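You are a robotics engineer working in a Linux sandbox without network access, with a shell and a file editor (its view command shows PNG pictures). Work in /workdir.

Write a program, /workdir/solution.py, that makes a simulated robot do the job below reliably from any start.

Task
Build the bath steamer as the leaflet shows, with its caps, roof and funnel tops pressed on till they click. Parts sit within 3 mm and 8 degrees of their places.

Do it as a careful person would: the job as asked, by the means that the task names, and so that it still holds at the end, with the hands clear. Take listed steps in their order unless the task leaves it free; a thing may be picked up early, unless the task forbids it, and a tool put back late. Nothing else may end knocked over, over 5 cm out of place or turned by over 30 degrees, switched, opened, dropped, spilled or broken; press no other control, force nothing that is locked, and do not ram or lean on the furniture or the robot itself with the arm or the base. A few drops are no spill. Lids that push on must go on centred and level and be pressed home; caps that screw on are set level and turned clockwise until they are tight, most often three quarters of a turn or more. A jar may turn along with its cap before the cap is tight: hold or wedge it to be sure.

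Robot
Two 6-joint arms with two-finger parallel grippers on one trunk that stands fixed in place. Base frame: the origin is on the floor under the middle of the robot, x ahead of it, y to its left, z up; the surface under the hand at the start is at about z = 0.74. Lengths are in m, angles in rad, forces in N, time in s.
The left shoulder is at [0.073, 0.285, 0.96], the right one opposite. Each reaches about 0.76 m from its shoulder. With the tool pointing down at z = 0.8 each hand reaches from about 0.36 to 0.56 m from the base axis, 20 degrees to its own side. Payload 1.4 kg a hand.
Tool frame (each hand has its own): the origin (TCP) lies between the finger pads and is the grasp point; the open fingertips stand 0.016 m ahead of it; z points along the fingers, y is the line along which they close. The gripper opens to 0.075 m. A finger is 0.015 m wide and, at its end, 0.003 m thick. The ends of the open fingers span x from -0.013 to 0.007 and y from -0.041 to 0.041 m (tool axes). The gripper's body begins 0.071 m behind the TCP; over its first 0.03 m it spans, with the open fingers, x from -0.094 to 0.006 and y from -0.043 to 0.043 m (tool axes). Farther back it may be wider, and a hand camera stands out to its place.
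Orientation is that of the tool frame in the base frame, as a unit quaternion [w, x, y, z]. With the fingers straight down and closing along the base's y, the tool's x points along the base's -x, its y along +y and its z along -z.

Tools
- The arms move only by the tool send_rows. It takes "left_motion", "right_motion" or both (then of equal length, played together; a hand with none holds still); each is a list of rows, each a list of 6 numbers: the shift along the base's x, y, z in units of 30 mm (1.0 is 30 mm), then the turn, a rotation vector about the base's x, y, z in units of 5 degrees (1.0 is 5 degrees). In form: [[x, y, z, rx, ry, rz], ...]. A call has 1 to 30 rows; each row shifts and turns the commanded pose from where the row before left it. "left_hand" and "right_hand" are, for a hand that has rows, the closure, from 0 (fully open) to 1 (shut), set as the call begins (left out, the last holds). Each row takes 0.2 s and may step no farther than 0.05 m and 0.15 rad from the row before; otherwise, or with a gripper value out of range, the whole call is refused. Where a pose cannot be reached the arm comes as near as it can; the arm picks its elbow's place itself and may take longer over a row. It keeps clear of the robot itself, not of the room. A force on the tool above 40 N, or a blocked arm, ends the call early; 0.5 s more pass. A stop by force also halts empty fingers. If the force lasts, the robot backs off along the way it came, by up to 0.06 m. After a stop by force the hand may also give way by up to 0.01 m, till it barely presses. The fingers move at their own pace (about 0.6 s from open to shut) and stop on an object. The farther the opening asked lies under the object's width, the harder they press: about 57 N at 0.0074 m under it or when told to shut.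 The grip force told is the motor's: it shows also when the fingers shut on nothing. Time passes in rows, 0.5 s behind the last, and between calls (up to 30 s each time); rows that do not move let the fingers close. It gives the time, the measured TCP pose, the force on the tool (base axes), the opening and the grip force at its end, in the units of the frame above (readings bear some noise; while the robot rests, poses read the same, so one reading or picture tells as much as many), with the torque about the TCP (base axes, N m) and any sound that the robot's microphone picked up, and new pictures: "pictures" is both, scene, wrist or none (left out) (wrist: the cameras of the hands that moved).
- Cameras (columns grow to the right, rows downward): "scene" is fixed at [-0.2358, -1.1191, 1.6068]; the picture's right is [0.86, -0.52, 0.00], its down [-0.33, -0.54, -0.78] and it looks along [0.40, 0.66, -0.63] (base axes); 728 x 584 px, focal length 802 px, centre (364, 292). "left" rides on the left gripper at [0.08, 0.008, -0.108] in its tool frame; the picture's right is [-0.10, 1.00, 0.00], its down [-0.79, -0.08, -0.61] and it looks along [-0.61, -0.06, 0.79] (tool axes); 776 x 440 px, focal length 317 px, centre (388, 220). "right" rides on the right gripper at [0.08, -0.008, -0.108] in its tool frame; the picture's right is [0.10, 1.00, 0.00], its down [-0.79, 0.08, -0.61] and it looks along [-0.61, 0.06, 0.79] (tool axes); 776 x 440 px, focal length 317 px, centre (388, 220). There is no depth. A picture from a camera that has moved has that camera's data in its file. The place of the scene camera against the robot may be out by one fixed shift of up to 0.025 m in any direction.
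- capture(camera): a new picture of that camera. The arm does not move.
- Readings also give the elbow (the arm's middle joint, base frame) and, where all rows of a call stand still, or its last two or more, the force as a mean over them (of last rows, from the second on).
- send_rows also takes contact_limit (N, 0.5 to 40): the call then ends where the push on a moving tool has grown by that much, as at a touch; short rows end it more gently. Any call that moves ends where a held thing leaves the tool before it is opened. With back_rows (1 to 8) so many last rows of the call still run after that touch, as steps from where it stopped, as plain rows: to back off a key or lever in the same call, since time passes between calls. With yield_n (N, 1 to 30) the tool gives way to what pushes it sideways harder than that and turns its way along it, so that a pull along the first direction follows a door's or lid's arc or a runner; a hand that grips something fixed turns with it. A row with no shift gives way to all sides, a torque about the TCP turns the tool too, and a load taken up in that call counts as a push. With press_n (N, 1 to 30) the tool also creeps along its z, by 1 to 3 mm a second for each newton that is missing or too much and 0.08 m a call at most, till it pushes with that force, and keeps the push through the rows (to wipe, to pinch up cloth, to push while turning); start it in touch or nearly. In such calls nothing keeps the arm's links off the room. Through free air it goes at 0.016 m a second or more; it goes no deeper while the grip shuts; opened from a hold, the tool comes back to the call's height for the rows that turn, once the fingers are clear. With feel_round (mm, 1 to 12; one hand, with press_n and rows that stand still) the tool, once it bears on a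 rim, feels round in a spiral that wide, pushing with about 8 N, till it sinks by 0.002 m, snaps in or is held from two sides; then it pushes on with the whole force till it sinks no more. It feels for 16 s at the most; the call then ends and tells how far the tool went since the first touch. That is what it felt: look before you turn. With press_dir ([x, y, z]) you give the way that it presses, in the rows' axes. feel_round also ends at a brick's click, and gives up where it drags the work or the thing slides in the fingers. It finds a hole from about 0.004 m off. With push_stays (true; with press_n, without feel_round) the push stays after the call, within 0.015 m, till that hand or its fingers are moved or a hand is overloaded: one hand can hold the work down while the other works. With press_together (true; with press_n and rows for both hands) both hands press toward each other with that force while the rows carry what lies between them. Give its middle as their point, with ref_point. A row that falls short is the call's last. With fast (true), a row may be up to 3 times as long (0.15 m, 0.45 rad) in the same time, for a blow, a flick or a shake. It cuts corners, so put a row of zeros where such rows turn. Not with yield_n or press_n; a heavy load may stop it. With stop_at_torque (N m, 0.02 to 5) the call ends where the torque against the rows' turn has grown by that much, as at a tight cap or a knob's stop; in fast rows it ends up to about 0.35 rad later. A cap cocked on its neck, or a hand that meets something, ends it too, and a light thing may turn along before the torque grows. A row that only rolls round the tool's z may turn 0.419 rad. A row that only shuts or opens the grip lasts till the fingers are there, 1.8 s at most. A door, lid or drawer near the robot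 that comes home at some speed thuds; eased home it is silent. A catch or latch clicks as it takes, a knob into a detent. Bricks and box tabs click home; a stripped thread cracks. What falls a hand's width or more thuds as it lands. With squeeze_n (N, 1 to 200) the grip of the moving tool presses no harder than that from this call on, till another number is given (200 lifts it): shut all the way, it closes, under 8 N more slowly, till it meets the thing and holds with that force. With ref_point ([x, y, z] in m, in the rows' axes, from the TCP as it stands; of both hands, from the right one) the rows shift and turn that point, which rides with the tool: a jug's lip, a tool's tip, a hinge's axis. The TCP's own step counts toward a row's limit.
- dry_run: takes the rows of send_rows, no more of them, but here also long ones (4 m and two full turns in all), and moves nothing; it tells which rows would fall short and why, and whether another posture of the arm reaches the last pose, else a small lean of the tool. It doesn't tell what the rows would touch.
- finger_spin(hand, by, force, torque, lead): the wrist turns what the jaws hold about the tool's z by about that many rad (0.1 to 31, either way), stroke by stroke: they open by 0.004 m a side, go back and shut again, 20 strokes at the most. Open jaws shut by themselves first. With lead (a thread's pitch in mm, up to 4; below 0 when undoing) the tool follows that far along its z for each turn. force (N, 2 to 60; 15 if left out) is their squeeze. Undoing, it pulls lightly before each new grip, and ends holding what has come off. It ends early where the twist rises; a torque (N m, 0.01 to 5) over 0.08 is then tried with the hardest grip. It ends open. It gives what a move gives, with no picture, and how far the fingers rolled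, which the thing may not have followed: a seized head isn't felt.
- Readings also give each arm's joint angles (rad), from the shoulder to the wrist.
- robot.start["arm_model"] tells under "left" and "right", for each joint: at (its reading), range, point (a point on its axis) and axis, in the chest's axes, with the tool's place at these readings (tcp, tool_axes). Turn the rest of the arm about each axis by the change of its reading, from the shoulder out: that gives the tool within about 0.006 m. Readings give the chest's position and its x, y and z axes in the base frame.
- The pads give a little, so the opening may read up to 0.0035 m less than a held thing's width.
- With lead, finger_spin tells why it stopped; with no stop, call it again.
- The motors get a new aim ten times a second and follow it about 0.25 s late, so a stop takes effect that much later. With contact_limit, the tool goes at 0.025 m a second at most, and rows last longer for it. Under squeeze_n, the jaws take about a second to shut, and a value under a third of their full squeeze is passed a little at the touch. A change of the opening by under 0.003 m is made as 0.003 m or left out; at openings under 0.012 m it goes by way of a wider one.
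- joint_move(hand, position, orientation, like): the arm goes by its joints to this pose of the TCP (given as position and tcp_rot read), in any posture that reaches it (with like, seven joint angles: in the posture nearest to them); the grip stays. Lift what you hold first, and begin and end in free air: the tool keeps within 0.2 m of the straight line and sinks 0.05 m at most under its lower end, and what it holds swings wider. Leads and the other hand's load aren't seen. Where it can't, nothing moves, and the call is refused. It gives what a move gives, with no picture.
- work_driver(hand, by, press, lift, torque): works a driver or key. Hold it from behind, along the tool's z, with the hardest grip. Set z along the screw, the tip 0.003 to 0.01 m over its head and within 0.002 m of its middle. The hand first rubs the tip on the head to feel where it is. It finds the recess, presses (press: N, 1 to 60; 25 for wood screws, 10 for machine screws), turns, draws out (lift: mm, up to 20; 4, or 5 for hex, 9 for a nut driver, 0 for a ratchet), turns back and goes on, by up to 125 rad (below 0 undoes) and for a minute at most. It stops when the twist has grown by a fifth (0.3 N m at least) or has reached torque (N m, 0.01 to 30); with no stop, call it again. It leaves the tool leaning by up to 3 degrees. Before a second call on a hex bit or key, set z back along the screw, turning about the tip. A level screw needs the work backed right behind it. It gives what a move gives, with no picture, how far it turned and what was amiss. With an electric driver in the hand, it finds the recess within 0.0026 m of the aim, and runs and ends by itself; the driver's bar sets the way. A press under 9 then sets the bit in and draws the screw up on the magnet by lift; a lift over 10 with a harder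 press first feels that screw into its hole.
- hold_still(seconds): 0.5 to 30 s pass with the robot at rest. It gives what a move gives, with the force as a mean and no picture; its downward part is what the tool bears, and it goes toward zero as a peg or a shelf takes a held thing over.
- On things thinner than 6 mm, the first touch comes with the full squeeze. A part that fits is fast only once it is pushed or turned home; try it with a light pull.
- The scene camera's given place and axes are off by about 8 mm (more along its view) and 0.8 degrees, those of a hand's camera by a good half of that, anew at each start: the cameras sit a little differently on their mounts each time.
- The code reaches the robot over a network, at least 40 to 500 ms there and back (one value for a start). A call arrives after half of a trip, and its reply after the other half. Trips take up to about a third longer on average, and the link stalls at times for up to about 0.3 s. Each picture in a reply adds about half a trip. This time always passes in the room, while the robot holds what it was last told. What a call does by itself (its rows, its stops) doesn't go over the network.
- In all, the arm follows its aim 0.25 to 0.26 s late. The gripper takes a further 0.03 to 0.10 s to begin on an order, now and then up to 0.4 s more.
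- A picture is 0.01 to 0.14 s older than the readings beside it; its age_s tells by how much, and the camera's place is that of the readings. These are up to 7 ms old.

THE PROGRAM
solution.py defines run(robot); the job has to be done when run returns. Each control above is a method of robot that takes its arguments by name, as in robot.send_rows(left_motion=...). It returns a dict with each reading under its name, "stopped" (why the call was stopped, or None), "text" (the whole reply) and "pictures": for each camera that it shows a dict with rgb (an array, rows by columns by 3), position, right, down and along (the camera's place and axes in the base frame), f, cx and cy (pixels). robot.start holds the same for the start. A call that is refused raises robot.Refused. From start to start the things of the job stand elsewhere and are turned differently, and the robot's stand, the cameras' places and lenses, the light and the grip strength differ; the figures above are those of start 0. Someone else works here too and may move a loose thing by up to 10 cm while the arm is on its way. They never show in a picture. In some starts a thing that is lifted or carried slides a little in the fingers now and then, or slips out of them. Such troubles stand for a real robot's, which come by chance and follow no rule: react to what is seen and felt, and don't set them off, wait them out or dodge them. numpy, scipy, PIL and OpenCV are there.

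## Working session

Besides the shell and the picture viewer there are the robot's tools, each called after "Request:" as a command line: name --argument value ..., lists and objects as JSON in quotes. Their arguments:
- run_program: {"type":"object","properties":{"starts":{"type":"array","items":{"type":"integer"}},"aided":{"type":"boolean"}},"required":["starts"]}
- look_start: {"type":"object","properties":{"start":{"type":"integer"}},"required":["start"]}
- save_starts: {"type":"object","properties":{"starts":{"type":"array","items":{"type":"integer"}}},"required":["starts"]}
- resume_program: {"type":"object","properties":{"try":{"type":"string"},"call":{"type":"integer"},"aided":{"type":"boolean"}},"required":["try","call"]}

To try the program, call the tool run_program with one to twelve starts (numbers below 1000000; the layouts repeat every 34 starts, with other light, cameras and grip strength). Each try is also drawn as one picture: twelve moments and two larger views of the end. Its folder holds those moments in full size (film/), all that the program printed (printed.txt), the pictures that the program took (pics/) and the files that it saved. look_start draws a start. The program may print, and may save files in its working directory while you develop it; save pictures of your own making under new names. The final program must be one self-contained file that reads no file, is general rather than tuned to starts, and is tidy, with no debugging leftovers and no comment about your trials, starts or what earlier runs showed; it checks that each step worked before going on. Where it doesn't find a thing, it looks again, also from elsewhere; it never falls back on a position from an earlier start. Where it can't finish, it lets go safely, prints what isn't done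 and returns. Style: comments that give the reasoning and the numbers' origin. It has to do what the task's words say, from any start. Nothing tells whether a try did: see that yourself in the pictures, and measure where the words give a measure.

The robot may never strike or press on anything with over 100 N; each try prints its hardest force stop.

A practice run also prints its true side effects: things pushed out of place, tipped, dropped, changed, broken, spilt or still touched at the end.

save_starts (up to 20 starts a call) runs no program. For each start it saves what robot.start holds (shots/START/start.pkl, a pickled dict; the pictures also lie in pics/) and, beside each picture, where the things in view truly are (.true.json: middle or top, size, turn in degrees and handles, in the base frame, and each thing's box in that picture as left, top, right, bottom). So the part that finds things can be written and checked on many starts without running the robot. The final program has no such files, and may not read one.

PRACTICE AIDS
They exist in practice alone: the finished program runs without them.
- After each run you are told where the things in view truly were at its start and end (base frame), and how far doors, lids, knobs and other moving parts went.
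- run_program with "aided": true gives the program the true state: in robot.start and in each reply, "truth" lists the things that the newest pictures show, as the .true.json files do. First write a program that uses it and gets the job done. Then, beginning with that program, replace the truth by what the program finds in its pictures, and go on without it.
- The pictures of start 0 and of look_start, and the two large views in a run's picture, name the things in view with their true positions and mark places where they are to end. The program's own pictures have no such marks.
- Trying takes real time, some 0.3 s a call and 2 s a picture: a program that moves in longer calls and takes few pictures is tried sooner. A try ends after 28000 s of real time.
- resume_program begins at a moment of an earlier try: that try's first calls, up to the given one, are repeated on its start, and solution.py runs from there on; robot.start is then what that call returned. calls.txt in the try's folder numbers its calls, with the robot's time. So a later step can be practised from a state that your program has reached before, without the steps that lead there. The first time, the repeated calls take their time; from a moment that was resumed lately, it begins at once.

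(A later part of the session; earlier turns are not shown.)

View /tmp/a.jpg

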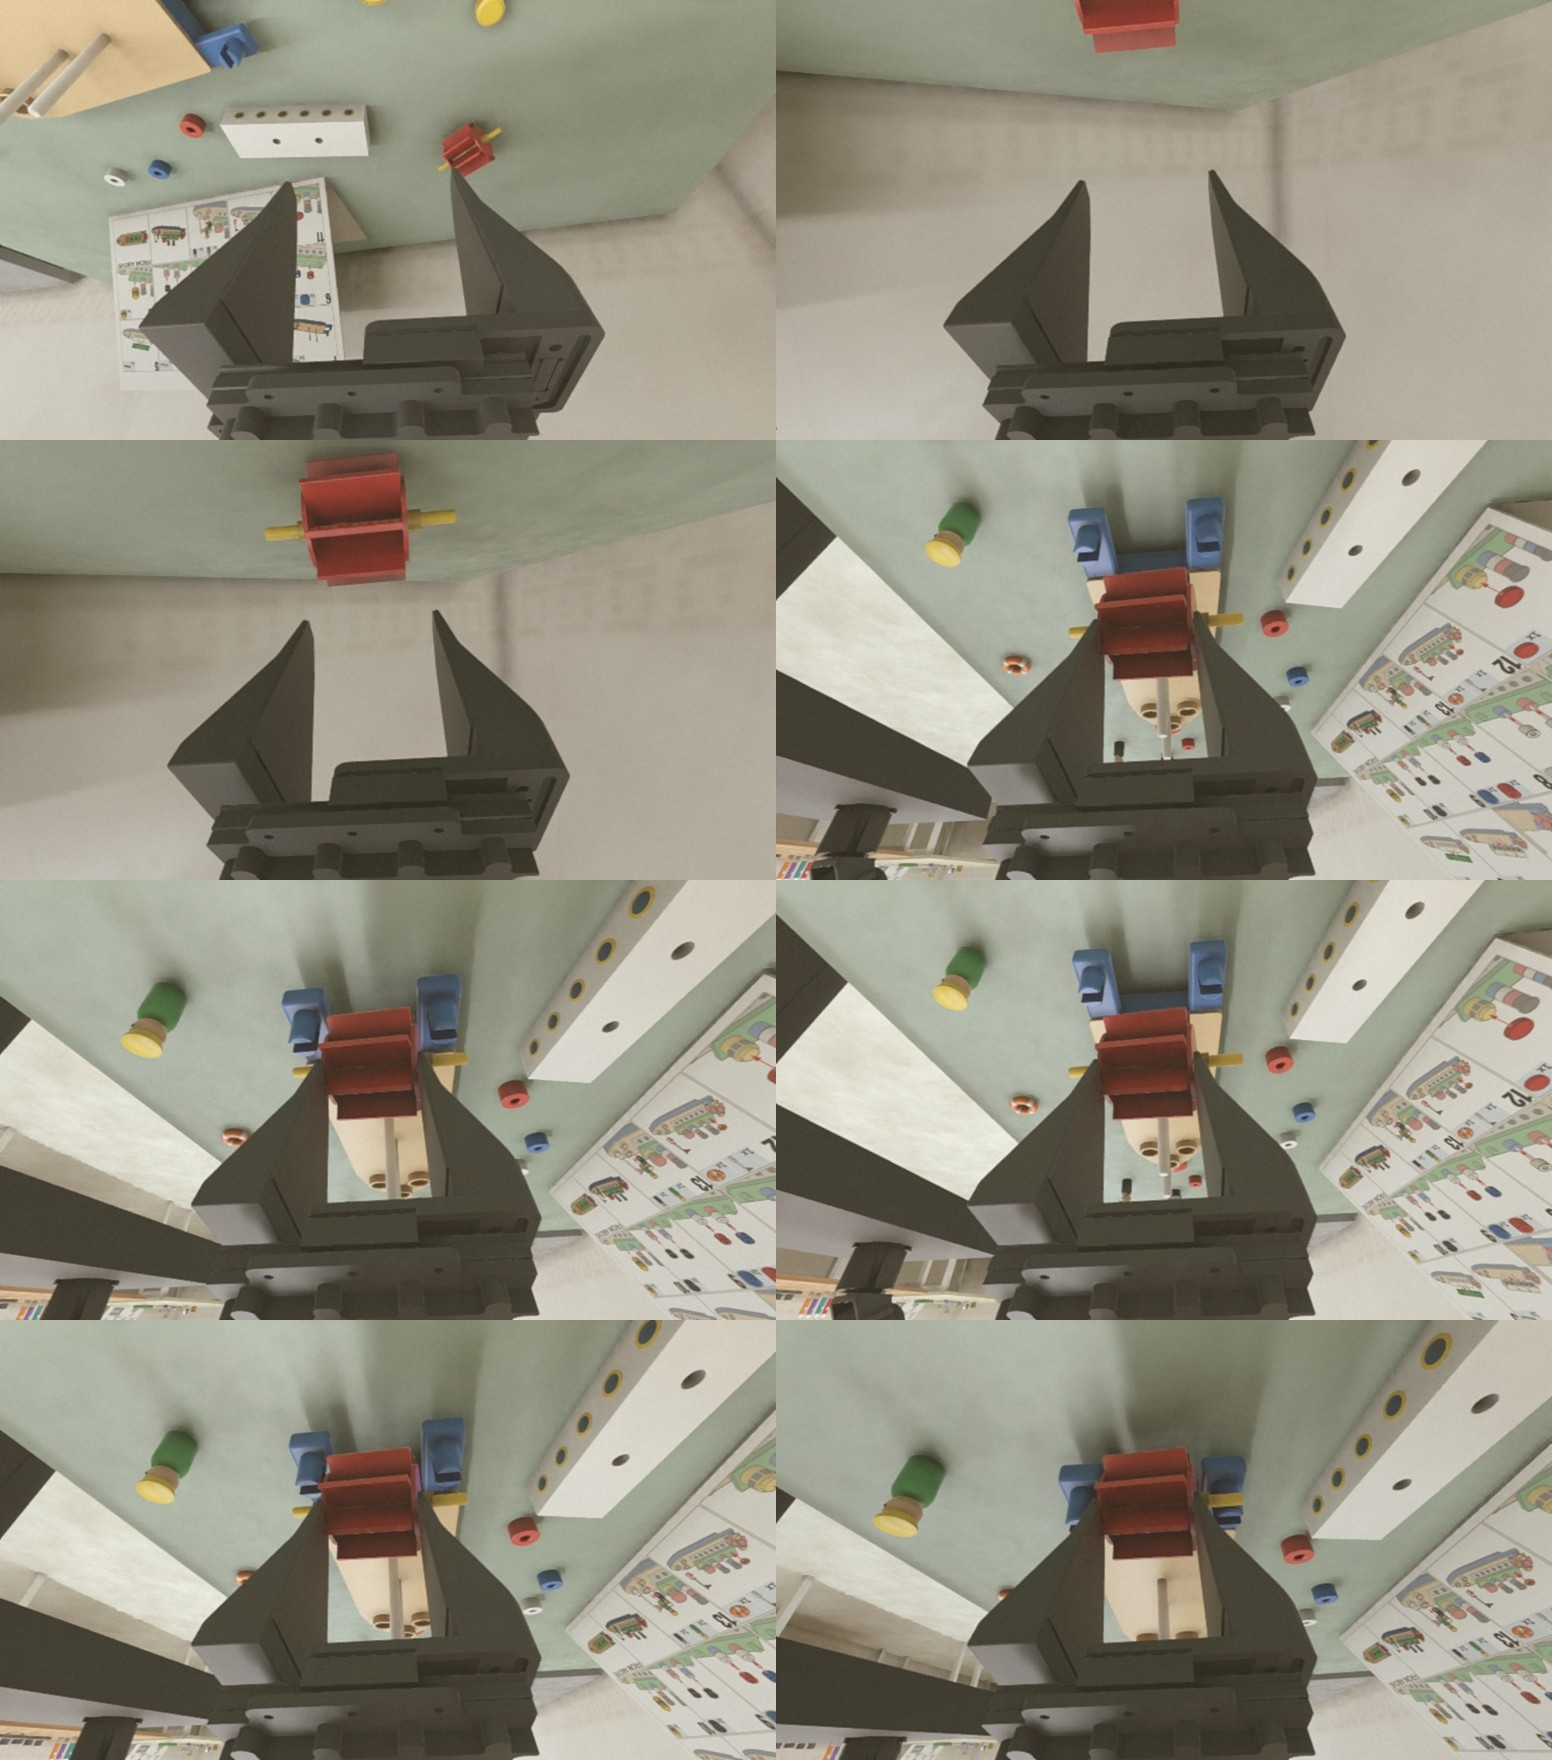

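View /tmp/b.jpg

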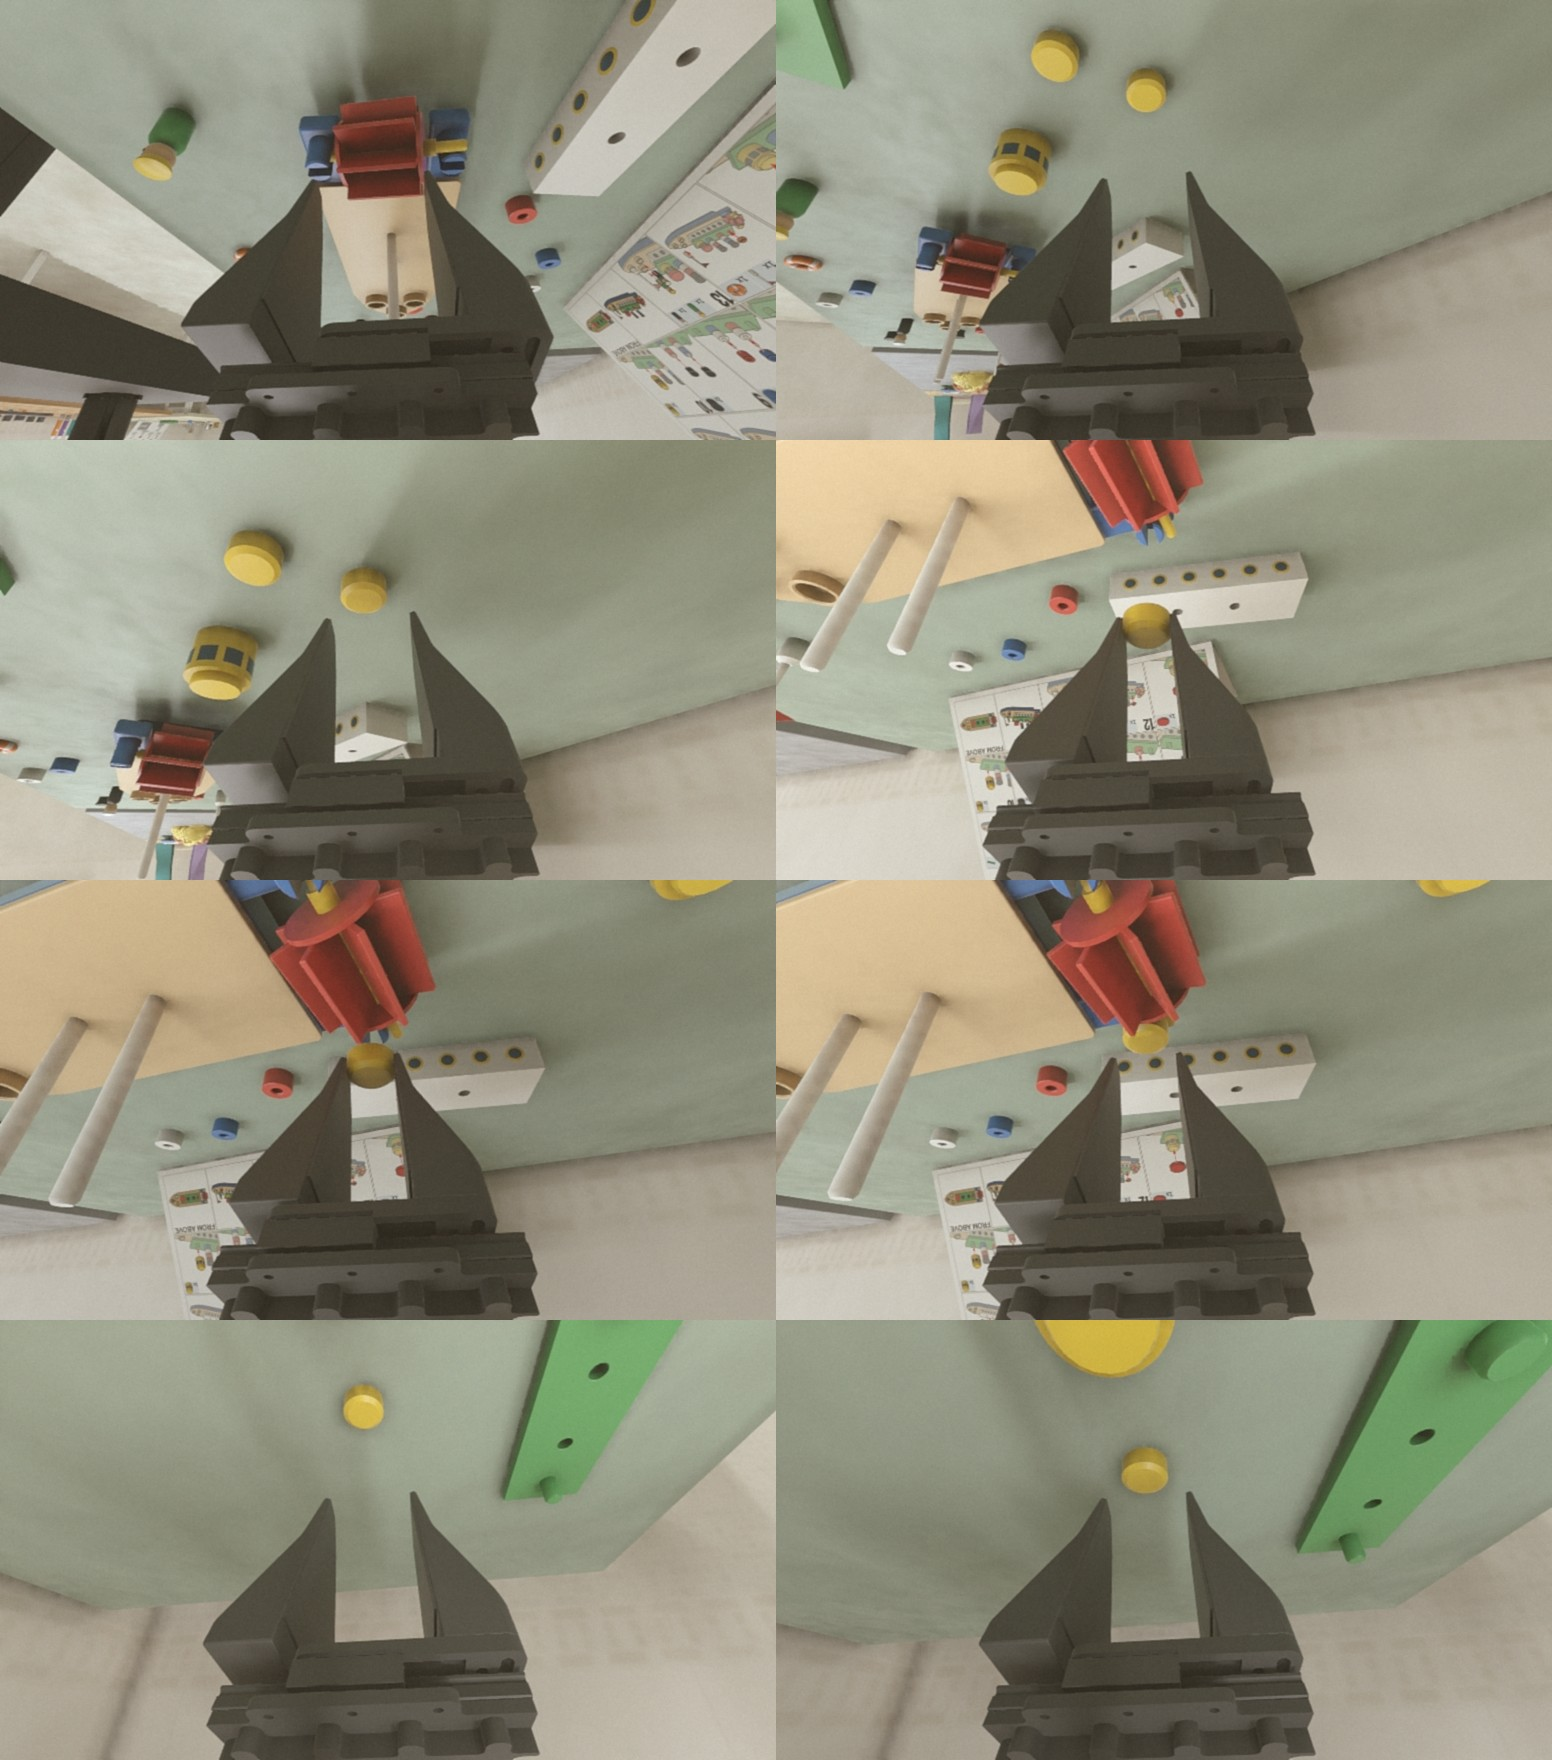

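```bash
cd /workdir && cat t56.py && cat src/g_job.py
```

```text
from rep import *
import dev
d='runs/040_start315'; st=pickle.load(open('shots/315/start.pkl','rb'))
class R: start=st; Refused=ValueError
dev.QUIET[0]=True
job=Job(R); W=job.world
def cam(p): return pose(p['position'],Rotation.from_matrix(np.c_[p['right'],p['down'],p['along']]).as_matrix())
given={s:inv(a.read)@cam(a.shot[0]) for s,a in job.arms.items()}
def shot(n,w):
    f=glob.glob(d+'/pics/%03d_*t.json'%n)[0]; p=json.load(open(f)); s='left' if 'left' in f else 'right'
    p['rgb']=np.array(Image.open(f[:-5]+'.png').convert('RGB')); return job.arms[s],(p,cam(p)@inv(given[s]),w)
if not os.path.exists('/tmp/w315.pkl'):
    shots=[]
    for n in (1,2):
        a,s=shot(n,.030); a.find_mount([a.shot,s]); shots+=[(a,a.shot),(a,s)]
    job.map_out(shots+[shot(n,.0749) for n in (4,6,7,9,10,12,13,15,16,18,21,22,24,25,27,28,30)])
    job.arm=job.arms['right']; pickle.dump(state(job),open('/tmp/w315.pkl','wb'))
restore(W,pickle.load(open('/tmp/w315.pkl','rb')),job)
for s in STEPS[:-1]:
    t=[t for t in W.things if t.kind==s.kind and not t.seat][0]; t.seat,t.berth=s,berth_of(s)
W.put(W.hull,W.hull.frame)
dev.QUIET[0]=False; m=thing(W,'mast'); cp=thing(W,'captain')
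for n,w in ((579,.0749),(580,.0749),(582,.0749),(583,.0334),(584,.0334),(592,.0185),(593,.0185),(594,.0185)):
    a,s=shot(n,w)
    if n==592:
        plan,_=carrying(W,cp,STEPS[-1]); print('plan',plan.cost,tilts_of(plan)); a.held,a.hold,a.width,a.opening=cp,inv(plan.grip.frame),w,w; W.put(cp,None)
    a.shot=s; a.view().follow()
    print(n,'mast yaw %.0f'%(yaw_of(inv(W.hull.frame)@m.frame)/DEG),'clear %.1f'%(1e3*Room(W).clearance('right',job.holder(seat_pose(W,STEPS[-1]),plan.place),.0205)) if n>590 else '')


# ---------------------------------------------------------------- the job

# Views that between them cover the table: swing, radius, twist and tilt as for polar().
SURVEY = {"left": np.array([(-5, 0.22, -30, 0), (-45, 0.33, 0, 0), (-35, 0.22, 60, 0), (-5, 0.34, 90, 0),
                            (-5, 0.42, 0, 8), (-5, 0.42, -30, 8), (-15, 0.5, 0, 22)]),
          "right": np.array([(-45, 0.22, 30, 0), (-45, 0.28, 0, 0), (-35, 0.42, -30, 8), (-15, 0.42, 0, 8),
                             (-15, 0.5, 0, 22), (15, 0.5, 0, 22), (15, 0.34, 30, 0), (15, 0.34, 60, 0),
                             (-25, 0.28, 60, 0), (-45, 0.28, 60, 0)])}
# Searches go by these views with some more swing and twist, at some height, and take less and less as a find.
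SWEEPS = ((-8, 0, 0.93, 0.55), (0, 0, 0.97, 0.5), (4, 25, 0.93, 0.45), (-4, -25, 0.93, 0.45))
STANDING = ("mast", "lifebuoy", "sailor", "captain")     # nothing holds these in their seats
# Sideways offsets (mm) for further tries at a pin or socket, along and across the
# fingers' heading. The camera judges least well along it.
PROBES = ((0, 0), (0, 0), (1.6, 0), (-1.6, 0), (0, 1.4), (0, -1.4), (3.2, 0), (-3.2, 0))


class Job:
    def __init__(self, robot):
        self.world = World()
        self.arms = {side: Arm(robot, self.world, side) for side in SIDES}
        self.arm = None        # the one that is at work
        self.tried = None      # the arm and the pose that it is making for
        self.lately = collections.deque(maxlen=5)      # the things that the last pictures showed
        self.resets = collections.Counter()
        self.troubles = (Trouble, robot.Refused)

    def use(self, side):
        """Give an arm the table to itself."""
        if self.arm and self.arm.side != side:
            self.arm.travel(PARKED[self.arm.side])
        self.arm = self.arms[side]
        return self.arm

    # ---- looking

    def missing(self):
        return [thing for thing in self.world.things
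                if thing.frame is None and not thing.seat and all(thing is not arm.held for arm in self.arms.values())]

    def lookout(self, side, place, z=0.97):
        return self.arms[side].raised(polar(side, *place, z=z - 0.1), 0.1)

    def survey(self):
        """Find how each camera sits from its fingers, open and half shut, and then photograph the whole table."""
        shots = []
        for side in ("right", "left"):
            arm = self.arms[side]
            own = [arm.shot]
            with contextlib.suppress(*self.troubles):
                arm.travel(PARKED[side], 0.03, pictures="wrist")
                own.append(arm.shot)
            arm.find_mount(own)
            shots += [(arm, shot) for shot in own]
        for side in ("right", "left"):
            for place in SURVEY[side]:
                with contextlib.suppress(*self.troubles):
                    self.use(side).travel(self.lookout(side, place), OPEN, pictures="wrist")
                    shots.append((self.arm, self.arm.shot))
        self.map_out(shots)

    def map_out(self, shots):
        """Go through the pictures forth, back and forth, as the first pass starts from readings that are degrees off.
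        A find needs two more pictures to bear it out: from one side, a figure's hat passes for a cap or a ring."""
        world = self.world
        for least, order in ((0.65, 1), (0.55, -1), (0.5, 1)):
            world.start_over()
            seen = collections.Counter()
            for arm, shot in shots[::order]:
                seen.update(self.take_in(Look(world, arm.side, shot, arm.mount), False, least).seen)
            log("seen", least, [(t, seen[t]) for t in world.things if seen[t] < 3])  #DEV
            for thing in world.known():
                if seen[thing] < 3:
                    world.lose(thing)
        log("missing", self.missing())  #DEV

    def take_in(self, look, astray, least):
        look.follow()
        for thing in self.world.known():
            if thing.doubts > 1 and not thing.seat:
                self.world.lose(thing)
        look.discover(self.missing(), astray, least)
        return look

    def look(self, least=0.55):
        """Take a picture, and measure the held thing and all that is in view."""
        look = self.take_in(self.arm.view(), True, least)
        self.lately.append(look.seen)
        shown(look)  #DEV
        return look

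    def views_of(self, point):
        """Poses from which a hand sees a point from near and from different sides, best just ahead of its fingers."""
        room, views = Room(self.world), []
        sides = sorted(SIDES, key=lambda side: norm(point - shoulder(side)) - 0.1 * (side == self.arm.side))
        for twist in np.array([0, 50, -50, 90, -90]) * DEG:
            for back, side in itertools.product((0.03, 0.08, 0.13, 0.18), sides):
                x, y, _ = point - shoulder(side)
                heading = np.arctan2(y, x) + twist
                tool = hand_pose(apply(upright(*point[:2], heading, 0.87), (-back, 0, 0)), heading, 0)
                tool = self.arms[side].raised(tool, 0.05)
                if self.world.leeway(side, tool) > 0 and room.clearance(side, tool, OPEN) > 0.012:
                    views.append((side, tool))
                    break
        return views

    def search(self, thing):
        """Look for a thing, first where it was or is glimpsed, then all over the table, each time from other places."""
        swing, twist, z, least = SWEEPS[thing.searches % len(SWEEPS)]
        thing.askew, thing.searches = thing.searches > 1, thing.searches + 1
        thing.glimpses, where, near, room = 0, np.array([0.35, 0, 1.0]), [], Room(self.world)
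        views = [(side, self.lookout(side, place + (swing, 0, twist, 0), z))
                 for side in SIDES for place in SURVEY[side]]
        views = [view for view in views if self.world.leeway(*view) > -0.05 and room.clearance(*view, OPEN) > 0]
        while views and thing.frame is None:
            if thing.last is not None and norm(thing.last[:3, 3] - where) > 0.04:
                where, near = thing.last[:3, 3], self.views_of(thing.last[:3, 3])
            views.sort(key=lambda view: norm(view[1][:2, 3] - where[:2]) + 0.15 * (view[0] != self.arm.side))
            side, tool = (near or views).pop(0)
            arm = self.use(side)
            arm.travel(tool, None if arm.held else OPEN, pictures="wrist")
            self.look(least)
        thing.searches *= thing.frame is None
        return thing.frame is not None

    def beside(self, tool):
        """A pose 6 cm to one side, from which a held slab doesn't hide the steamer."""
        arm, room = self.arm, Room(self.world)
        tools = [arm.raised(shifted(tool, tool[:3, 1] * aside), 0.02) for aside in (0.06, -0.06)]
        tools = [t for t in tools if room.clearance(arm.side, t, arm.opening, arm.load) > 0.012]
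        return max(tools, key=lambda t: self.world.leeway(arm.side, t), default=arm.raised(tool, 0.05))

    def approach(self, thing, goal, opening=None):
        """Travel to a pose by a thing, making sure on the way and there that it hasn't been moved."""
        world, arm, planned, sighted = self.world, self.arm, thing.frame, False
        group = world.steamer() if thing is world.hull else [thing]
        nearby = self.beside(goal()) if arm.held and arm.held.kind in SLABS else arm.raised(goal(), 0.05)
        for there in (False, True):
            arm.travel(goal() if there else nearby, opening, pictures="wrist")
            share = self.look().best_share(group)
            if share < FOUND:
                share = self.look().best_share(group)
            blind = all(seen.isdisjoint(group) for seen in self.lately)
            if there and (blind or share < (ABSENT if sighted else FOUND)) and thing.frame is not None:
                world.lose(thing)
            if thing.frame is None or (
                    abs(gap(alike(thing.kind, thing.frame, planned), planned)) > np.repeat((0.012, 0.2), 3)).any():
                raise Trouble(f"the {thing} isn't where it was")
            if world.hull.frame is None:
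                raise Trouble("the hull isn't where it was")
            if arm.sagged:
                raise Trouble(f"the {arm.held} has slid in the fingers")
            sighted = FOUND < share < 1

    # ---- handling

    @staticmethod
    def sidestep(thing, frame, tool, width):
        step = way_out(thing.kind, inv(frame) @ tool, width) if frame[2, 2] > 0.9 else None
        return np.zeros(3) if step is None else step

    def reach(self, thing, plan):
        """Bring the open fingers to a grip on a thing; gives the thing's frame as the grip means it."""
        arm = self.use(plan.side)

        def part():
            return alike(thing.kind, thing.frame, plan.pick @ inv(plan.grip.frame))

        top = apply(thing.frame, cloud(thing.kind))[:, 2].max()
        rise = UP * np.clip(top + 0.012 - apply(plan.pick, HEEL)[2], 0.015, HOVER)
        rise += part()[:3, :3] @ self.sidestep(thing, part(), plan.pick, plan.grip.width)
        self.tried = (plan.side, plan.pick)
        self.approach(thing, lambda: shifted(part() @ plan.grip.frame, rise), min(plan.grip.width + WIDE, OPEN))
        arm.steer(shifted(part() @ plan.grip.frame, rise * (1 - 0.006 / rise[2])), height=0.6)
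        arm.settle(part() @ plan.grip.frame, 1.2 * MM, rise / rise[2])
        log("  at", gap(arm.tool, part() @ plan.grip.frame) * K6, arm.force)  #DEV
        return part()

    def grasp(self, thing, plan):
        """Shut the fingers on a thing; gives its pose in the tool's frame. The
        opening may be off by the pads' give of 3.5 mm and by 2 mm for a slant."""
        part, arm = self.reach(thing, plan), self.arm
        arm.fingers(0)
        log("  width", arm.opening * 1e3, plan.grip.width * 1e3, arm.force)  #DEV
        if abs(arm.opening - plan.grip.width) > 5.5 * MM:
            arm.fingers(plan.grip.width + WIDE)
            raise Trouble(f"the fingers missed the {thing}")
        # Closing centres the part between the fingers and leaves the rest of the miss.
        miss = (inv(arm.tool) @ part @ plan.grip.frame)[:3, 3] * (1, 0, 1)
        return pose(miss) @ inv(plan.grip.frame)

    def pick(self, thing, plan):
        hold, arm = self.grasp(thing, plan), self.arm
        arm.held, arm.hold, arm.width, thing.askew = thing, hold, arm.opening, False
        self.world.put(thing, None)
        self.tried = (plan.side, plan.place)
        arm.rise(0.025)
        if arm.sagged:       # the way over the table has to allow for how it hangs now
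            arm.view()

    def let_go(self, frame, seat=None):
        """Take the push off the held part, which now rests in that pose, open, and draw the fingers off it."""
        arm, thing = self.arm, self.arm.held
        thing.seat, arm.held = seat, None
        thing.berth = seat and inv(self.world.hull.frame) @ frame
        self.world.put(thing, frame)
        thing.votes = 50.0
        arm.rise(0)
        arm.fingers(max(arm.width + LOOSE + MM, 13 * MM))
        top = apply(frame, cloud(thing.kind))[:, 2].max()
        step = frame[:3, :3] @ self.sidestep(thing, frame, arm.tool, arm.width)
        if top - apply(arm.tool, HEEL)[2] > HOVER:
            arm.rise(HOVER, step)
        arm.rise(max(top + 0.015 - apply(arm.tool, HEEL)[2], 0.025), pictures="wrist")
        self.look()
        log("  sits", gap(thing.frame, frame) * K6 if thing.frame is not None else None, thing.doubts)  #DEV

    def holder(self, frame, near):
        """The tool pose that puts the held part in a pose, as it now lies in the fingers."""
        arm = self.arm
        return alike(arm.held.kind, frame, near @ arm.hold) @ inv(arm.hold)

    def check_hold(self, tool):
        arm = self.arm
        if self.world.leeway(arm.side, tool) < -0.05 or (
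                Room(self.world).clearance(arm.side, tool, arm.width + 2 * MM) < -1.5 * MM):
            raise Trouble(f"the {arm.held} lies too far askew in the fingers")

    def set_down(self, plan):
        """Lower the held part till the table is felt, and only then let it go."""
        arm, frame = self.arm, plan.place @ inv(plan.grip.frame)
        self.tried = (plan.side, plan.place)
        arm.travel(shifted(self.holder(frame, plan.place), UP * 0.02), pictures="wrist")
        self.look()
        if Room(self.world).spare(arm.held.kind, frame) < CELL:
            raise Trouble("something else is in that place")
        idle = arm.force[2]
        for height in (10, 3, 0, -2, -4, -6, -8):
            miss = arm.steer(shifted(self.holder(frame, plan.place), UP * height * MM), 0.5, 0.6 * (height > 5))
            # Friction alone keeps the hand up to 2 mm behind its aim.
            if (miss[2] > 3 * MM and height < 0) or (miss[2] > 2 * MM and arm.force[2] > idle + TOUCH):
                return self.let_go(frame)
        raise Trouble(f"no table is felt under the {arm.held}")

    def put_by(self, side):
        """Set an arm's part down wherever there is room: so that it rests if possible, or else as it hangs."""
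        arm, room = self.use(side), Room(self.world)
        kind, hold = arm.held.kind, [Grip(inv(arm.hold), arm.width, 0)]
        hanging = pose(rotation=(hand_pose(UP, 0, 10 * DEG) @ arm.hold)[:3, :3])
        hanging[2, 3] = -apply(hanging, cloud(kind))[:, 2].min()
        for rest, lift in itertools.product(rests(kind) + [hanging], (0, 5 * MM, 12 * MM)):
            plan = cheapest(None, [Stances(room, kind, shifted(spot, UP * lift), hold, sides=[arm.side])
                                   for spot in room.spots(kind, rest)])
            if plan.cost < np.inf:
                return self.set_down(plan._replace(place=shifted(plan.place, -UP * lift)))
        raise Trouble(f"there is no place for the {kind}")

    def thread(self, seat, aim):
        """Lower the held part onto its pin or into its socket; tells whether it got home.

        The arm gives about 1 mm for 2 N, so a part that stays 4.5 mm behind its aim is resting on something.
        """
        arm, clicks = self.arm, self.arm.clicks
        arm.settle(aim(seat.entry + 3), 0.9 * MM)
        end, idle = 0 if seat.click else -3, arm.force[2]
        heights = [h for h in seat.entry - np.array([-1, 1.5, 4, 7]) if h > end + 1] + [5] * (seat.entry > 16) + [end]
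        for height in heights:
            # Once the part is guided, steering against the guide would only push the steamer about.
            miss = arm.steer(aim(height), 0.5 * (height > seat.entry - 3), pace=0.007) / MM
            log("  h", float(height), miss, arm.force)  #DEV
            if height + miss[2] > seat.entry - 2 and (miss[2] > 4.5 or (miss[2] > 2.5 and arm.force[2] > idle + TOUCH)):
                return False
            if miss[2] > (8 if seat.click else 4.5):
                break
        # A push fit takes 24 N at most, so the push ends at 30 N. The arm bends under that, the more
        # so the more the hand is tilted, and is steered to keep the part in its place and level.
        trim = arm.trim
        while (seat.click and arm.clicks == clicks and arm.force[2] < 30
               and miss[2] < (34 if height + miss[2] < 4 else 12)):
            height -= 2
            miss = arm.steer(aim(height), 0.5, turn=0.6, pace=0.005) / MM
            log("  p", float(height), miss, arm.force, gap(arm.tool, aim(height))[3:] / DEG)  #DEV
        arm.trim = trim
        return arm.clicks > clicks if seat.click else height + miss[2] < 3

    def fit_in(self, seat, plan):
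        """Bring the held part home and let it go. After a jam it is lifted off and measured again."""
        world, arm = self.world, self.arm

        def aim(height, offset=(0, 0)):
            tool = self.holder(seat_pose(world, seat), plan.place)
            across = tool[:3, 1]
            return shifted(tool, (UP * height + np.cross(across, UP) * offset[0] + across * offset[1]) * MM)

        for offset in PROBES:
            self.approach(world.hull, lambda: aim(seat.entry + 12))
            self.check_hold(aim(0))
            home = self.thread(seat, functools.partial(aim, offset=offset))
            # The steamer stands loose, so every touch may have shifted it a little.
            world.loosen(world.steamer(), belief((1, 1, 0.05), (0.05, 0.05, 0.5)))
            if home and not seat.click:        # no click has told that the steamer is still there
                arm.rise(0, pictures="wrist")
                if self.look().best_share(world.steamer()) < ABSENT or world.hull.frame is None:
                    raise Trouble("the hull isn't where it was")
            if home:
                return self.let_go(aim(0) @ arm.hold, seat)
            log("  JAM", CALLS[0])  #DEV
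            arm.move(aim(seat.entry + 13), 0.008)
        raise Trouble(f"the {seat.kind} doesn't go home")

    def inspect(self, place):
        """Look from near at the parts that just stand in their seats round a place. One that is off
        by more than two thirds of what the task allows counts as loose again, and so is set anew."""
        world = self.world
        parts = [thing for thing in world.steamer()
                 if thing.kind in STANDING and norm(thing.frame[:3, 3] - place) < 0.06]
        for part in parts:
            world.loosen([part], belief((1, 1, 2), (2.5, 2.5, 8)))
        for side, tool in self.views_of(place)[:3]:
            self.use(side).travel(tool, OPEN, pictures="wrist")
            self.look()
        for part in set(parts) & set(world.known()):
            due = seat_pose(world, part.seat)
            miss = gap(alike(part.kind, part.frame, due), due)
            log("inspect", part, miss * K6, part.doubts)  #DEV
            if (part.doubts > 1 or norm(miss[:3]) > 2.2 * MM or norm(miss[3:]) > 5 * DEG) and self.resets[part] < 2:
                self.resets[part] += 1
                part.seat = None

    def slide(self, thing, plan):
        """Move a thing over the table, held in the fingers or pressed under their tips."""
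        (self.reach if plan.grip.pressed else self.grasp)(thing, plan)
        arm, first, down, idle = self.arm, self.arm.tool, np.zeros(3), self.arm.force[2]
        # Friction lifts a hand that is drawn in, so it is aimed well below what it touches.
        while plan.grip.pressed and down[2] > -0.024 and arm.force[2] < idle + TOUCH:
            down -= UP * 3 * MM
            arm.steer(shifted(first, down), 0.5, turn=0.6)
            log("  press", gap(arm.tool, first) * K6, arm.force)  #DEV
        step = gap(*(tool @ inv(plan.grip.frame) for tool in (plan.place, plan.pick)))
        start, level = thing.frame, arm.tool[2, 3]
        for share in np.linspace(0, 1, 3 + int(norm(step[:3]) / 0.015))[1:]:
            end = nudged(start, step * share)
            arm.move(shifted(end @ inv(start) @ first, down), 0.006)
            log("  slid", gap(arm.tool, end @ inv(start) @ first) * K6, arm.force)  #DEV
            if arm.tool[2, 3] < level - 6 * MM:       # the tips have slid off
                break
        votes = thing.votes
        self.world.put(thing, end)
        thing.votes, arm.trim[:] = votes, 0
        if not plan.grip.pressed:
            arm.fingers(plan.grip.width + WIDE)
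        arm.rise(HOVER, pictures="wrist")
        if thing not in self.look().seen and thing.frame is not None:
            self.world.lose(thing)

    # ---- the order of things

    def unblock(self, wanted, seat):
        """Neither arm can carry a part as things stand, so move what is in the way, the part or the steamer."""
        world = self.world
        thing, plan = clearing(world, wanted, seat)
        log("CLEAR", thing, plan.cost)  #DEV
        if thing:
            self.pick(thing, plan)
            return self.set_down(plan)
        for thing, planner in ((wanted, fetching), (world.hull, freeing)):
            plan = planner(world, wanted)
            log("FETCH", thing, plan.cost)  #DEV
            if plan.cost < np.inf:
                return self.slide(thing, plan)
        world.lose(wanted)      # so that it is looked at afresh, from near
        raise Trouble(f"neither arm can bring the {wanted} to its place")

    def advance(self, seats):
        """Make the next move toward filling the first of these seats."""
        world, seat = self.world, seats[0]
        parts = [thing for thing in world.known() if thing.kind == seat.kind and not thing.seat]
        for arm in self.arms.values():
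            if arm.held and world.hull.frame is not None:
                return self.put_by(arm.side)
        for thing in self.missing():
            needed = thing is world.hull or (thing.kind == seat.kind and not parts)
            # A thing that is missing could be in the hand's way, so it is looked for at once.
            if needed or thing.last is not None or not thing.searches:
                if not self.search(thing) and needed:
                    raise Trouble(f"the {thing} can't be found")
                thing.last = None
                return None
        plan = towing(world, seats)
        if plan.cost < np.inf:
            return self.slide(world.hull, plan)
        plan, direct, thing = min(((*carrying(world, thing, seat), thing) for thing in parts), key=lambda o: o[0].cost)
        log(seat.kind, plan.side, plan.cost, direct, "call", CALLS[0], tilts_of(plan))  #DEV
        if plan.cost == np.inf:
            return self.unblock(thing, seat)
        self.pick(thing, plan)
        if not direct:
            return self.set_down(plan)
        self.fit_in(seat, plan)
        return self.inspect(thing.frame[:3, 3]) if thing.kind in STANDING and thing.frame is not None else None

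    def recover(self, trouble):
        """Back off upward, and shun the pose that went wrong."""
        log("TROUBLE", CALLS[0], trouble)  #DEV
        print(f"Setback: {trouble}.")
        if self.tried:
            self.world.failed.append(self.tried)
        with contextlib.suppress(*self.troubles):
            self.arm.rise(0.03 * (self.arm.tool[2, 3] < 0.93), pictures="wrist")
            self.look()

    def left_to_do(self):
        return [seat for seat in STEPS if not any(thing.seat is seat for thing in self.world.things)]

    def build(self):
        """Fill the seats in order. One takes 1 to 4 moves, so 16 leave room for several setbacks."""
        tries = collections.Counter()
        while self.left_to_do():
            seats, self.tried = self.left_to_do(), None
            tries[seats[0]] += 1
            if tries[seats[0]] > 16:
                return
            checkpoint(self)  #DEV
            try:
                self.advance(seats)
            except self.troubles as trouble:
                self.recover(trouble)

    def leave(self):
        """Set down what is still held, and draw the hand away."""
        for _ in range(4):
            try:
                for arm in self.arms.values():
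                    if arm.held:
                        self.put_by(arm.side)
                return self.arm.travel(PARKED[self.arm.side])
            except self.troubles as trouble:
                self.recover(trouble)


def run(robot):
    job = Job(robot)
    job.survey()
    job.build()
    job.leave()
    if job.left_to_do():
        print("Not done:", ", ".join(seat.kind for seat in job.left_to_do()))
```

```bash
cd /workdir && cat src/f_arm.py
```

```text
# ---------------------------------------------------------------- moving

TOUCH = 9.0      # N; a rise in force that the joints' friction alone doesn't give


class Trouble(Exception):
    """A step didn't go as meant; the job looks again and has another go."""


class Arm:
    """One arm. Poses named 'tool' are true ones; 'read' and 'command' are as the motors have them."""

    def __init__(self, robot, world, side):
        self.robot, self.world, self.side = robot, world, side
        self.mount = MOUNTS[side]
        self.held = self.hold = None       # the thing in the fingers, and its pose in the tool's frame
        self.width = 0.0                   # the opening with which it was taken
        self.trim = np.zeros(6)            # added to the aim to make up for friction and give
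        self.clicks = 0
        self.note(robot.start)
        self.aim = self.command = self.read

    def note(self, reply):
        self.reply = reply
        turn = Rotation.from_quat(np.roll(reply[self.side + "_tcp_rot"], -1))
        self.read = pose(reply[self.side + "_position"], turn.as_matrix())
        self.opening = reply[self.side + "_grip_width"]
        self.force = np.array(reply[self.side + "_force"])
        picture = (reply.get("pictures") or {}).get(self.side)
        self.shot = picture and (picture, self.read, self.opening)

    @property
    def tool(self):
        return self.world.tool(self.side, self.read)[0]

    @property
    def load(self):
        return [(self.held.solids, self.hold)] if self.held else []

    @property
    def sagged(self):
        """Whether the held thing has slid down to where it is thinner, as a figure to its
        hat or the mast to its pole. In a steady grip the opening shrinks by under 0.5 mm."""
        return bool(self.held) and self.opening < self.width - 0.6 * MM

    def send(self, commands, opening=None, **options):
        """Play commanded poses, one a row."""
        if opening is not None:
            options[self.side + "_hand"] = float(np.clip(1 - opening / OPEN, 0, 1))
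        rows = np.array([gap(b, a) for a, b in zip([self.command] + commands, commands)])
        options[self.side + "_motion"] = (rows / np.repeat((30 * MM, 5 * DEG), 3)).tolist()
        self.note(self.robot.send_rows(**options))
        self.clicks += any(sound in str(self.reply.get("heard")) for sound in ("snap", "click"))
        # After a stop or a row that fell short, the robot's next row starts from where it got to.
        stopped, short = self.reply["stopped"], "out of reach" in self.reply["text"]
        self.command = self.read if stopped or short else commands[-1]
        self.trim *= not (stopped or short)
        self.aim = nudged(self.command, -self.trim)
        sent(self, commands, options)  #DEV
        if self.held and self.opening < (3 * MM if self.held.kind == "mast" else 0.6 * self.width):
            self.held.last, dropped, self.held = self.tool @ self.hold, self.held, None
            raise Trouble(f"the {dropped} slipped out of the fingers")
        if stopped or norm(gap(self.command, commands[-1])[:3]) > 0.02:
            raise Trouble(f"the {self.side} arm stopped: {stopped or 'out of reach'}")

    def play(self, way, pace=0.04, pictures="none", **options):
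        """Follow a list of readings in rows of at most pace (m) and 0.13 rad.
        The robot allows 0.05 m and 0.15 rad a row, and 30 rows a call."""
        # A picture is older than the readings beside it, so the arm first comes to rest.
        way = [nudged(read, self.trim) for read in way + way[-1:] * 2 * (pictures != "none")]
        while way:
            commands = [self.command]
            while way and len(commands) <= 30:
                step = gap(way[0], commands[-1])
                count = 1 + int(max(norm(step[:3]) / pace, norm(step[3:]) / 0.13))
                commands.append(way.pop(0) if count == 1 else nudged(commands[-1], step / count))
            self.send(commands[1:], pictures="none" if way else pictures, **options)

    def move(self, tool, pace=0.02, **options):
        """Go straight to a pose."""
        self.play([self.world.reading(self.side, tool)], pace, **options)

    def steer(self, tool, level=0.6, height=0.0, turn=0.0, pace=0.01):
        """Move, and trim the next command by the given shares of the miss. What counts,
        and is returned, is by how much the held thing or else the fingertips miss."""
        self.move(tool, pace)
        point = pose(self.hold[:3, 3] if self.held else HEEL)
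        miss, most = gap(self.tool @ point, tool @ point), np.repeat((20 * MM, 9 * DEG), 3)
        self.trim = (self.trim - miss * (level, level, height, turn, turn, turn)).clip(-most, most)
        return miss[:3]

    def settle(self, tool, within, way=UP):
        """Come down on a pose in three steps, trimming the aim. A joint that reverses sticks and then
        jumps, so a miss is not steered out on the spot: the hand goes up and comes down once more."""
        idle = max(self.force[2], 0)
        for slack in (1, 1.5, 2, 3.5):
            for height in (6, 3, 0):
                miss = self.steer(shifted(tool, way * height * MM), 0.6, 0.5)
                if miss[2] > 3 * MM and self.force[2] > idle + TOUCH:
                    raise Trouble(f"the {self.side} hand has come down on something")
            if norm(miss[:2]) < within * slack and abs(miss[2]) < 1.3 * MM * slack:
                return
            log("  resettle", miss * 1e3, self.force)  #DEV
            if abs(self.trim[:3]).max() > 14 * MM:
                break
            self.move(shifted(tool, way * 11 * MM), 0.01)
        raise Trouble(f"the {self.side} hand doesn't get to its aim")

    def fingers(self, opening, **options):
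        self.send([self.command] * 2, opening, **options)

    def raised(self, tool, height):
        """The pose that much higher, leaned outward as far as the wrist then needs."""
        axis = np.cross(tool[:3, 3] - shoulder(self.side), UP)
        tools = np.array([nudged(tool, np.r_[UP * height, axis / norm(axis) * lean * DEG])
                          for lean in (*range(0, 46, 2), *range(-2, -20, -2))])
        return tools[np.minimum(self.world.leeway(self.side, tools), min(height, 0.05)).argmax()]

    def route(self, goal, opening):
        """Poses that lead to the goal: straight up as far as needed, across by the joints, and straight down."""
        world, side, room, start = self.world, self.side, Room(self.world), self.tool

        def climb(tool, level):
            height = max(level - tool[2, 3], 0)
            return [tool] + [self.raised(tool, h) for h in np.linspace(0, height, 1 + int(np.ceil(height / 0.025)))[1:]]

        def across(a, b):
            ends = world.joints(side, np.array([a, b]))
            count = 3 + int(max(norm(gap(b, a)[:3]) / 0.03, np.ptp(ends, axis=0).max() / 0.11))
            return [world.tool(side, chain(side, joints)[0])[0] for joints in np.linspace(*ends, count)[1:-1]]

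        def risk(way):
            """By how much a way lacks 2 cm of clearance; right over its ends less will do."""
            aside = [min(norm(gap(tool, end) * (1, 1, 0, 0.1, 0.1, 0.1)) for end in (start, goal)) for tool in way]
            clear = np.array([room.clearance(side, tool, opening, self.load) for tool in way])
            return (np.minimum(0.02, 0.5 * np.array(aside)) - clear).clip(0).sum() + 0.1 * (clear < 0).sum()

        ways = []
        levels = np.arange(max(start[2, 3], goal[2, 3]) - 0.06, 1.02, 0.03)
        for drawn_in, level in itertools.product((False, True), [min(start[2, 3], goal[2, 3]) + 0.02, *levels]):
            up, down = climb(start, level), climb(goal, level)
            stops = [up[-1], down[-1]]
            if drawn_in:       # round the leaflet, and away from the wall while the hand turns
                joints = world.joints(side, np.array(stops))
                joints[:, 0], joints[:, 1:5] = np.minimum(joints[:, 0].mean(), 0.5), (0.15, 1.6, 1.25, np.pi / 2)
                joints[:, 0] = joints[:, 0].clip(0.35 if side == "left" else -1)
                stops[1:1] = [chain(side, q)[0] for q in joints]
            middle = [tool for a, b in itertools.pairwise(stops) for tool in across(a, b)]
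            # Each corner is given twice, as the lagging arm would cut it.
            ways.append((risk(middle), up[1:] + up[1:][-1:] + middle + down[1:][-1:] + down[::-1]))
            if ways[-1][0] < 0.002:
                break
        worst = min(way[0] for way in ways)  #DEV
        if worst > 0.02: log("poor route", CALLS[0], float(worst), len(ways))  #DEV
        return min(ways, key=lambda way: way[0])[1]

    def travel(self, goal, opening=None, **options):
        if self.world.leeway(self.side, goal) < -0.2:
            raise Trouble(f"the {self.side} arm doesn't reach that far")
        way = self.route(goal, max(self.opening, opening or 0))
        self.trim[:] = 0
        self.play([self.world.reading(self.side, tool) for tool in way], 0.045, opening=opening, **options)
        # Friction leaves the arm up to 3 mm and 0.6 degrees off. More means that
        # something is in the way or, without a push, that the robot has cut a command short.
        miss, slack = gap(self.read, self.command), np.repeat((3 * MM, 0.6 * DEG), 3)
        if norm(miss / slack) > 3: log("  ! off", CALLS[0], miss * K6, self.force)  #DEV
        if norm(miss[:3]) > 8 * MM and norm(self.force) > 10:
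            raise Trouble(f"the {self.side} hand has met something")
        self.aim = self.command = nudged(self.command, miss - miss.clip(-slack, slack))

    def rise(self, height, aside=0.0, **options):
        """Go up from where the hand is, which also ends any push downward."""
        start = self.world.tool(self.side, self.aim)[0]
        start[2, 3] = self.tool[2, 3]
        start = shifted(start, aside)
        self.move(self.raised(start, height) if self.world.leeway(self.side, shifted(start, UP * height)) < -0.03
                  else shifted(start, UP * height), 0.012, **options)

    def view(self):
        """The newest picture, with the held thing measured in it."""
        if not self.shot:
            self.send([self.command], pictures="wrist")
        look, self.shot = Look(self.world, self.side, self.shot, self.mount), None
        if self.held:
            self.measure_hold(look)
        return look

    def fit_hold(self, look, drop):
        """Fit the held thing from that much lower down; gives the fit and the hold. The pads
        fix a thing across the fingers, but along them it can slide and swivel."""
        part, tips = shifted(look.tool @ self.hold, -UP * drop), look.tool @ pose(HEEL)
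        # Nor do they set how a round body is turned about its axis.
        axis = part[:3, 1 if self.held.kind == "wheel" else 2] * (5 * DEG if self.held.kind in ("wheel", "mast") else 0)
        spin = np.r_[np.cross(axis, tips[:3, 3] - part[:3, 3]), axis]
        body, fits = [(self.held.solids, inv(tips) @ part)], []
        for slack, span, reaches in ((1, 0, (5, 3, 2)), (4, 24, (10, 6, 4, 3, 2))):
            prior = belief((1.5 * slack, 0.5, 0.7 * slack), (0.5, 0.7 * slack ** 2, 0.5), look.tool[:3, :3])
            prior = inv(inv(prior) + np.outer(spin, spin))
            fits.append(look.view.fit(body, tips, look.others(), prior, span, reaches))
            if fits[-1].share > 0.7:
                break
        fit = fits[-1] if fits[-1].share > fits[0].share + 0.12 and fits[-1].support > fits[0].support + 8 else fits[0]
        return fit, inv(look.tool) @ fit.frame @ body[0][1]

    def measure_hold(self, look):
        """A thing that isn't where it was in the fingers is looked for lower down, as far as its top allows."""
        fit, hold = self.fit_hold(look, 0)
        if self.sagged or fit.share < FOUND:
            most = apply(look.tool @ self.hold, cloud(self.held.kind))[:, 2].max() - apply(look.tool, HEEL)[2]
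            lower = [self.fit_hold(look, drop) for drop in np.arange(4 * MM, most - 2 * MM, 4 * MM)]
            fit, hold = max([(fit, hold)] + [found for found in lower if found[0].share > fit.share + 0.12],
                            key=lambda found: found[0].support)
        note(look, self.held, fit, 1)  #DEV
        log("  hold", fit.share, gap(hold @ inv(self.hold) @ pose(HEEL), pose(HEEL)) * K6, "SAGGED" * self.sagged)  #DEV
        if fit.share > FOUND:
            self.hold, self.width = hold, min(self.width, self.opening)
            look.seen.add(self.held)
        look.load = self.load

    def find_mount(self, shots):
        """The camera sits up to 2 cm off its given place, mostly along its view. The fingers'
        outline tells by how much, and is fitted from several distances so as not to lock on wrongly."""
        picture, read, _ = shots[0]
        axes = Rotation.from_matrix(np.c_[picture["right"], picture["down"], picture["along"]])
        given, tries = inv(read) @ pose(picture["position"], axes.as_matrix()), []
        views = [Look(self.world, self.side, shot, given).view for shot in shots]
        for depth in np.arange(-24, 25, 6) * MM:
            frame, prior, span, support = pose(given[:3, 2] * depth), belief(8, 0.3), 50, 0
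            for view, (_, _, opening) in zip(views, shots):
                view.frame = given
                fit = view.fit(gripper_bodies(self.side, opening), frame, [], prior, span,
                               (10, 6, 4, 3, 2) if span else (4, 3, 2))
                frame, prior, span, support = fit.frame, prior + fit.info, 0, support + fit.support
            tries.append((support, frame))
        self.mount = inv(max(tries, key=lambda t: t[0])[1]) @ given
        self.tries = tries  #DEV
        log("mount", gap(self.mount, given) * K6, np.array([t[0] for t in tries]))  #DEV
```

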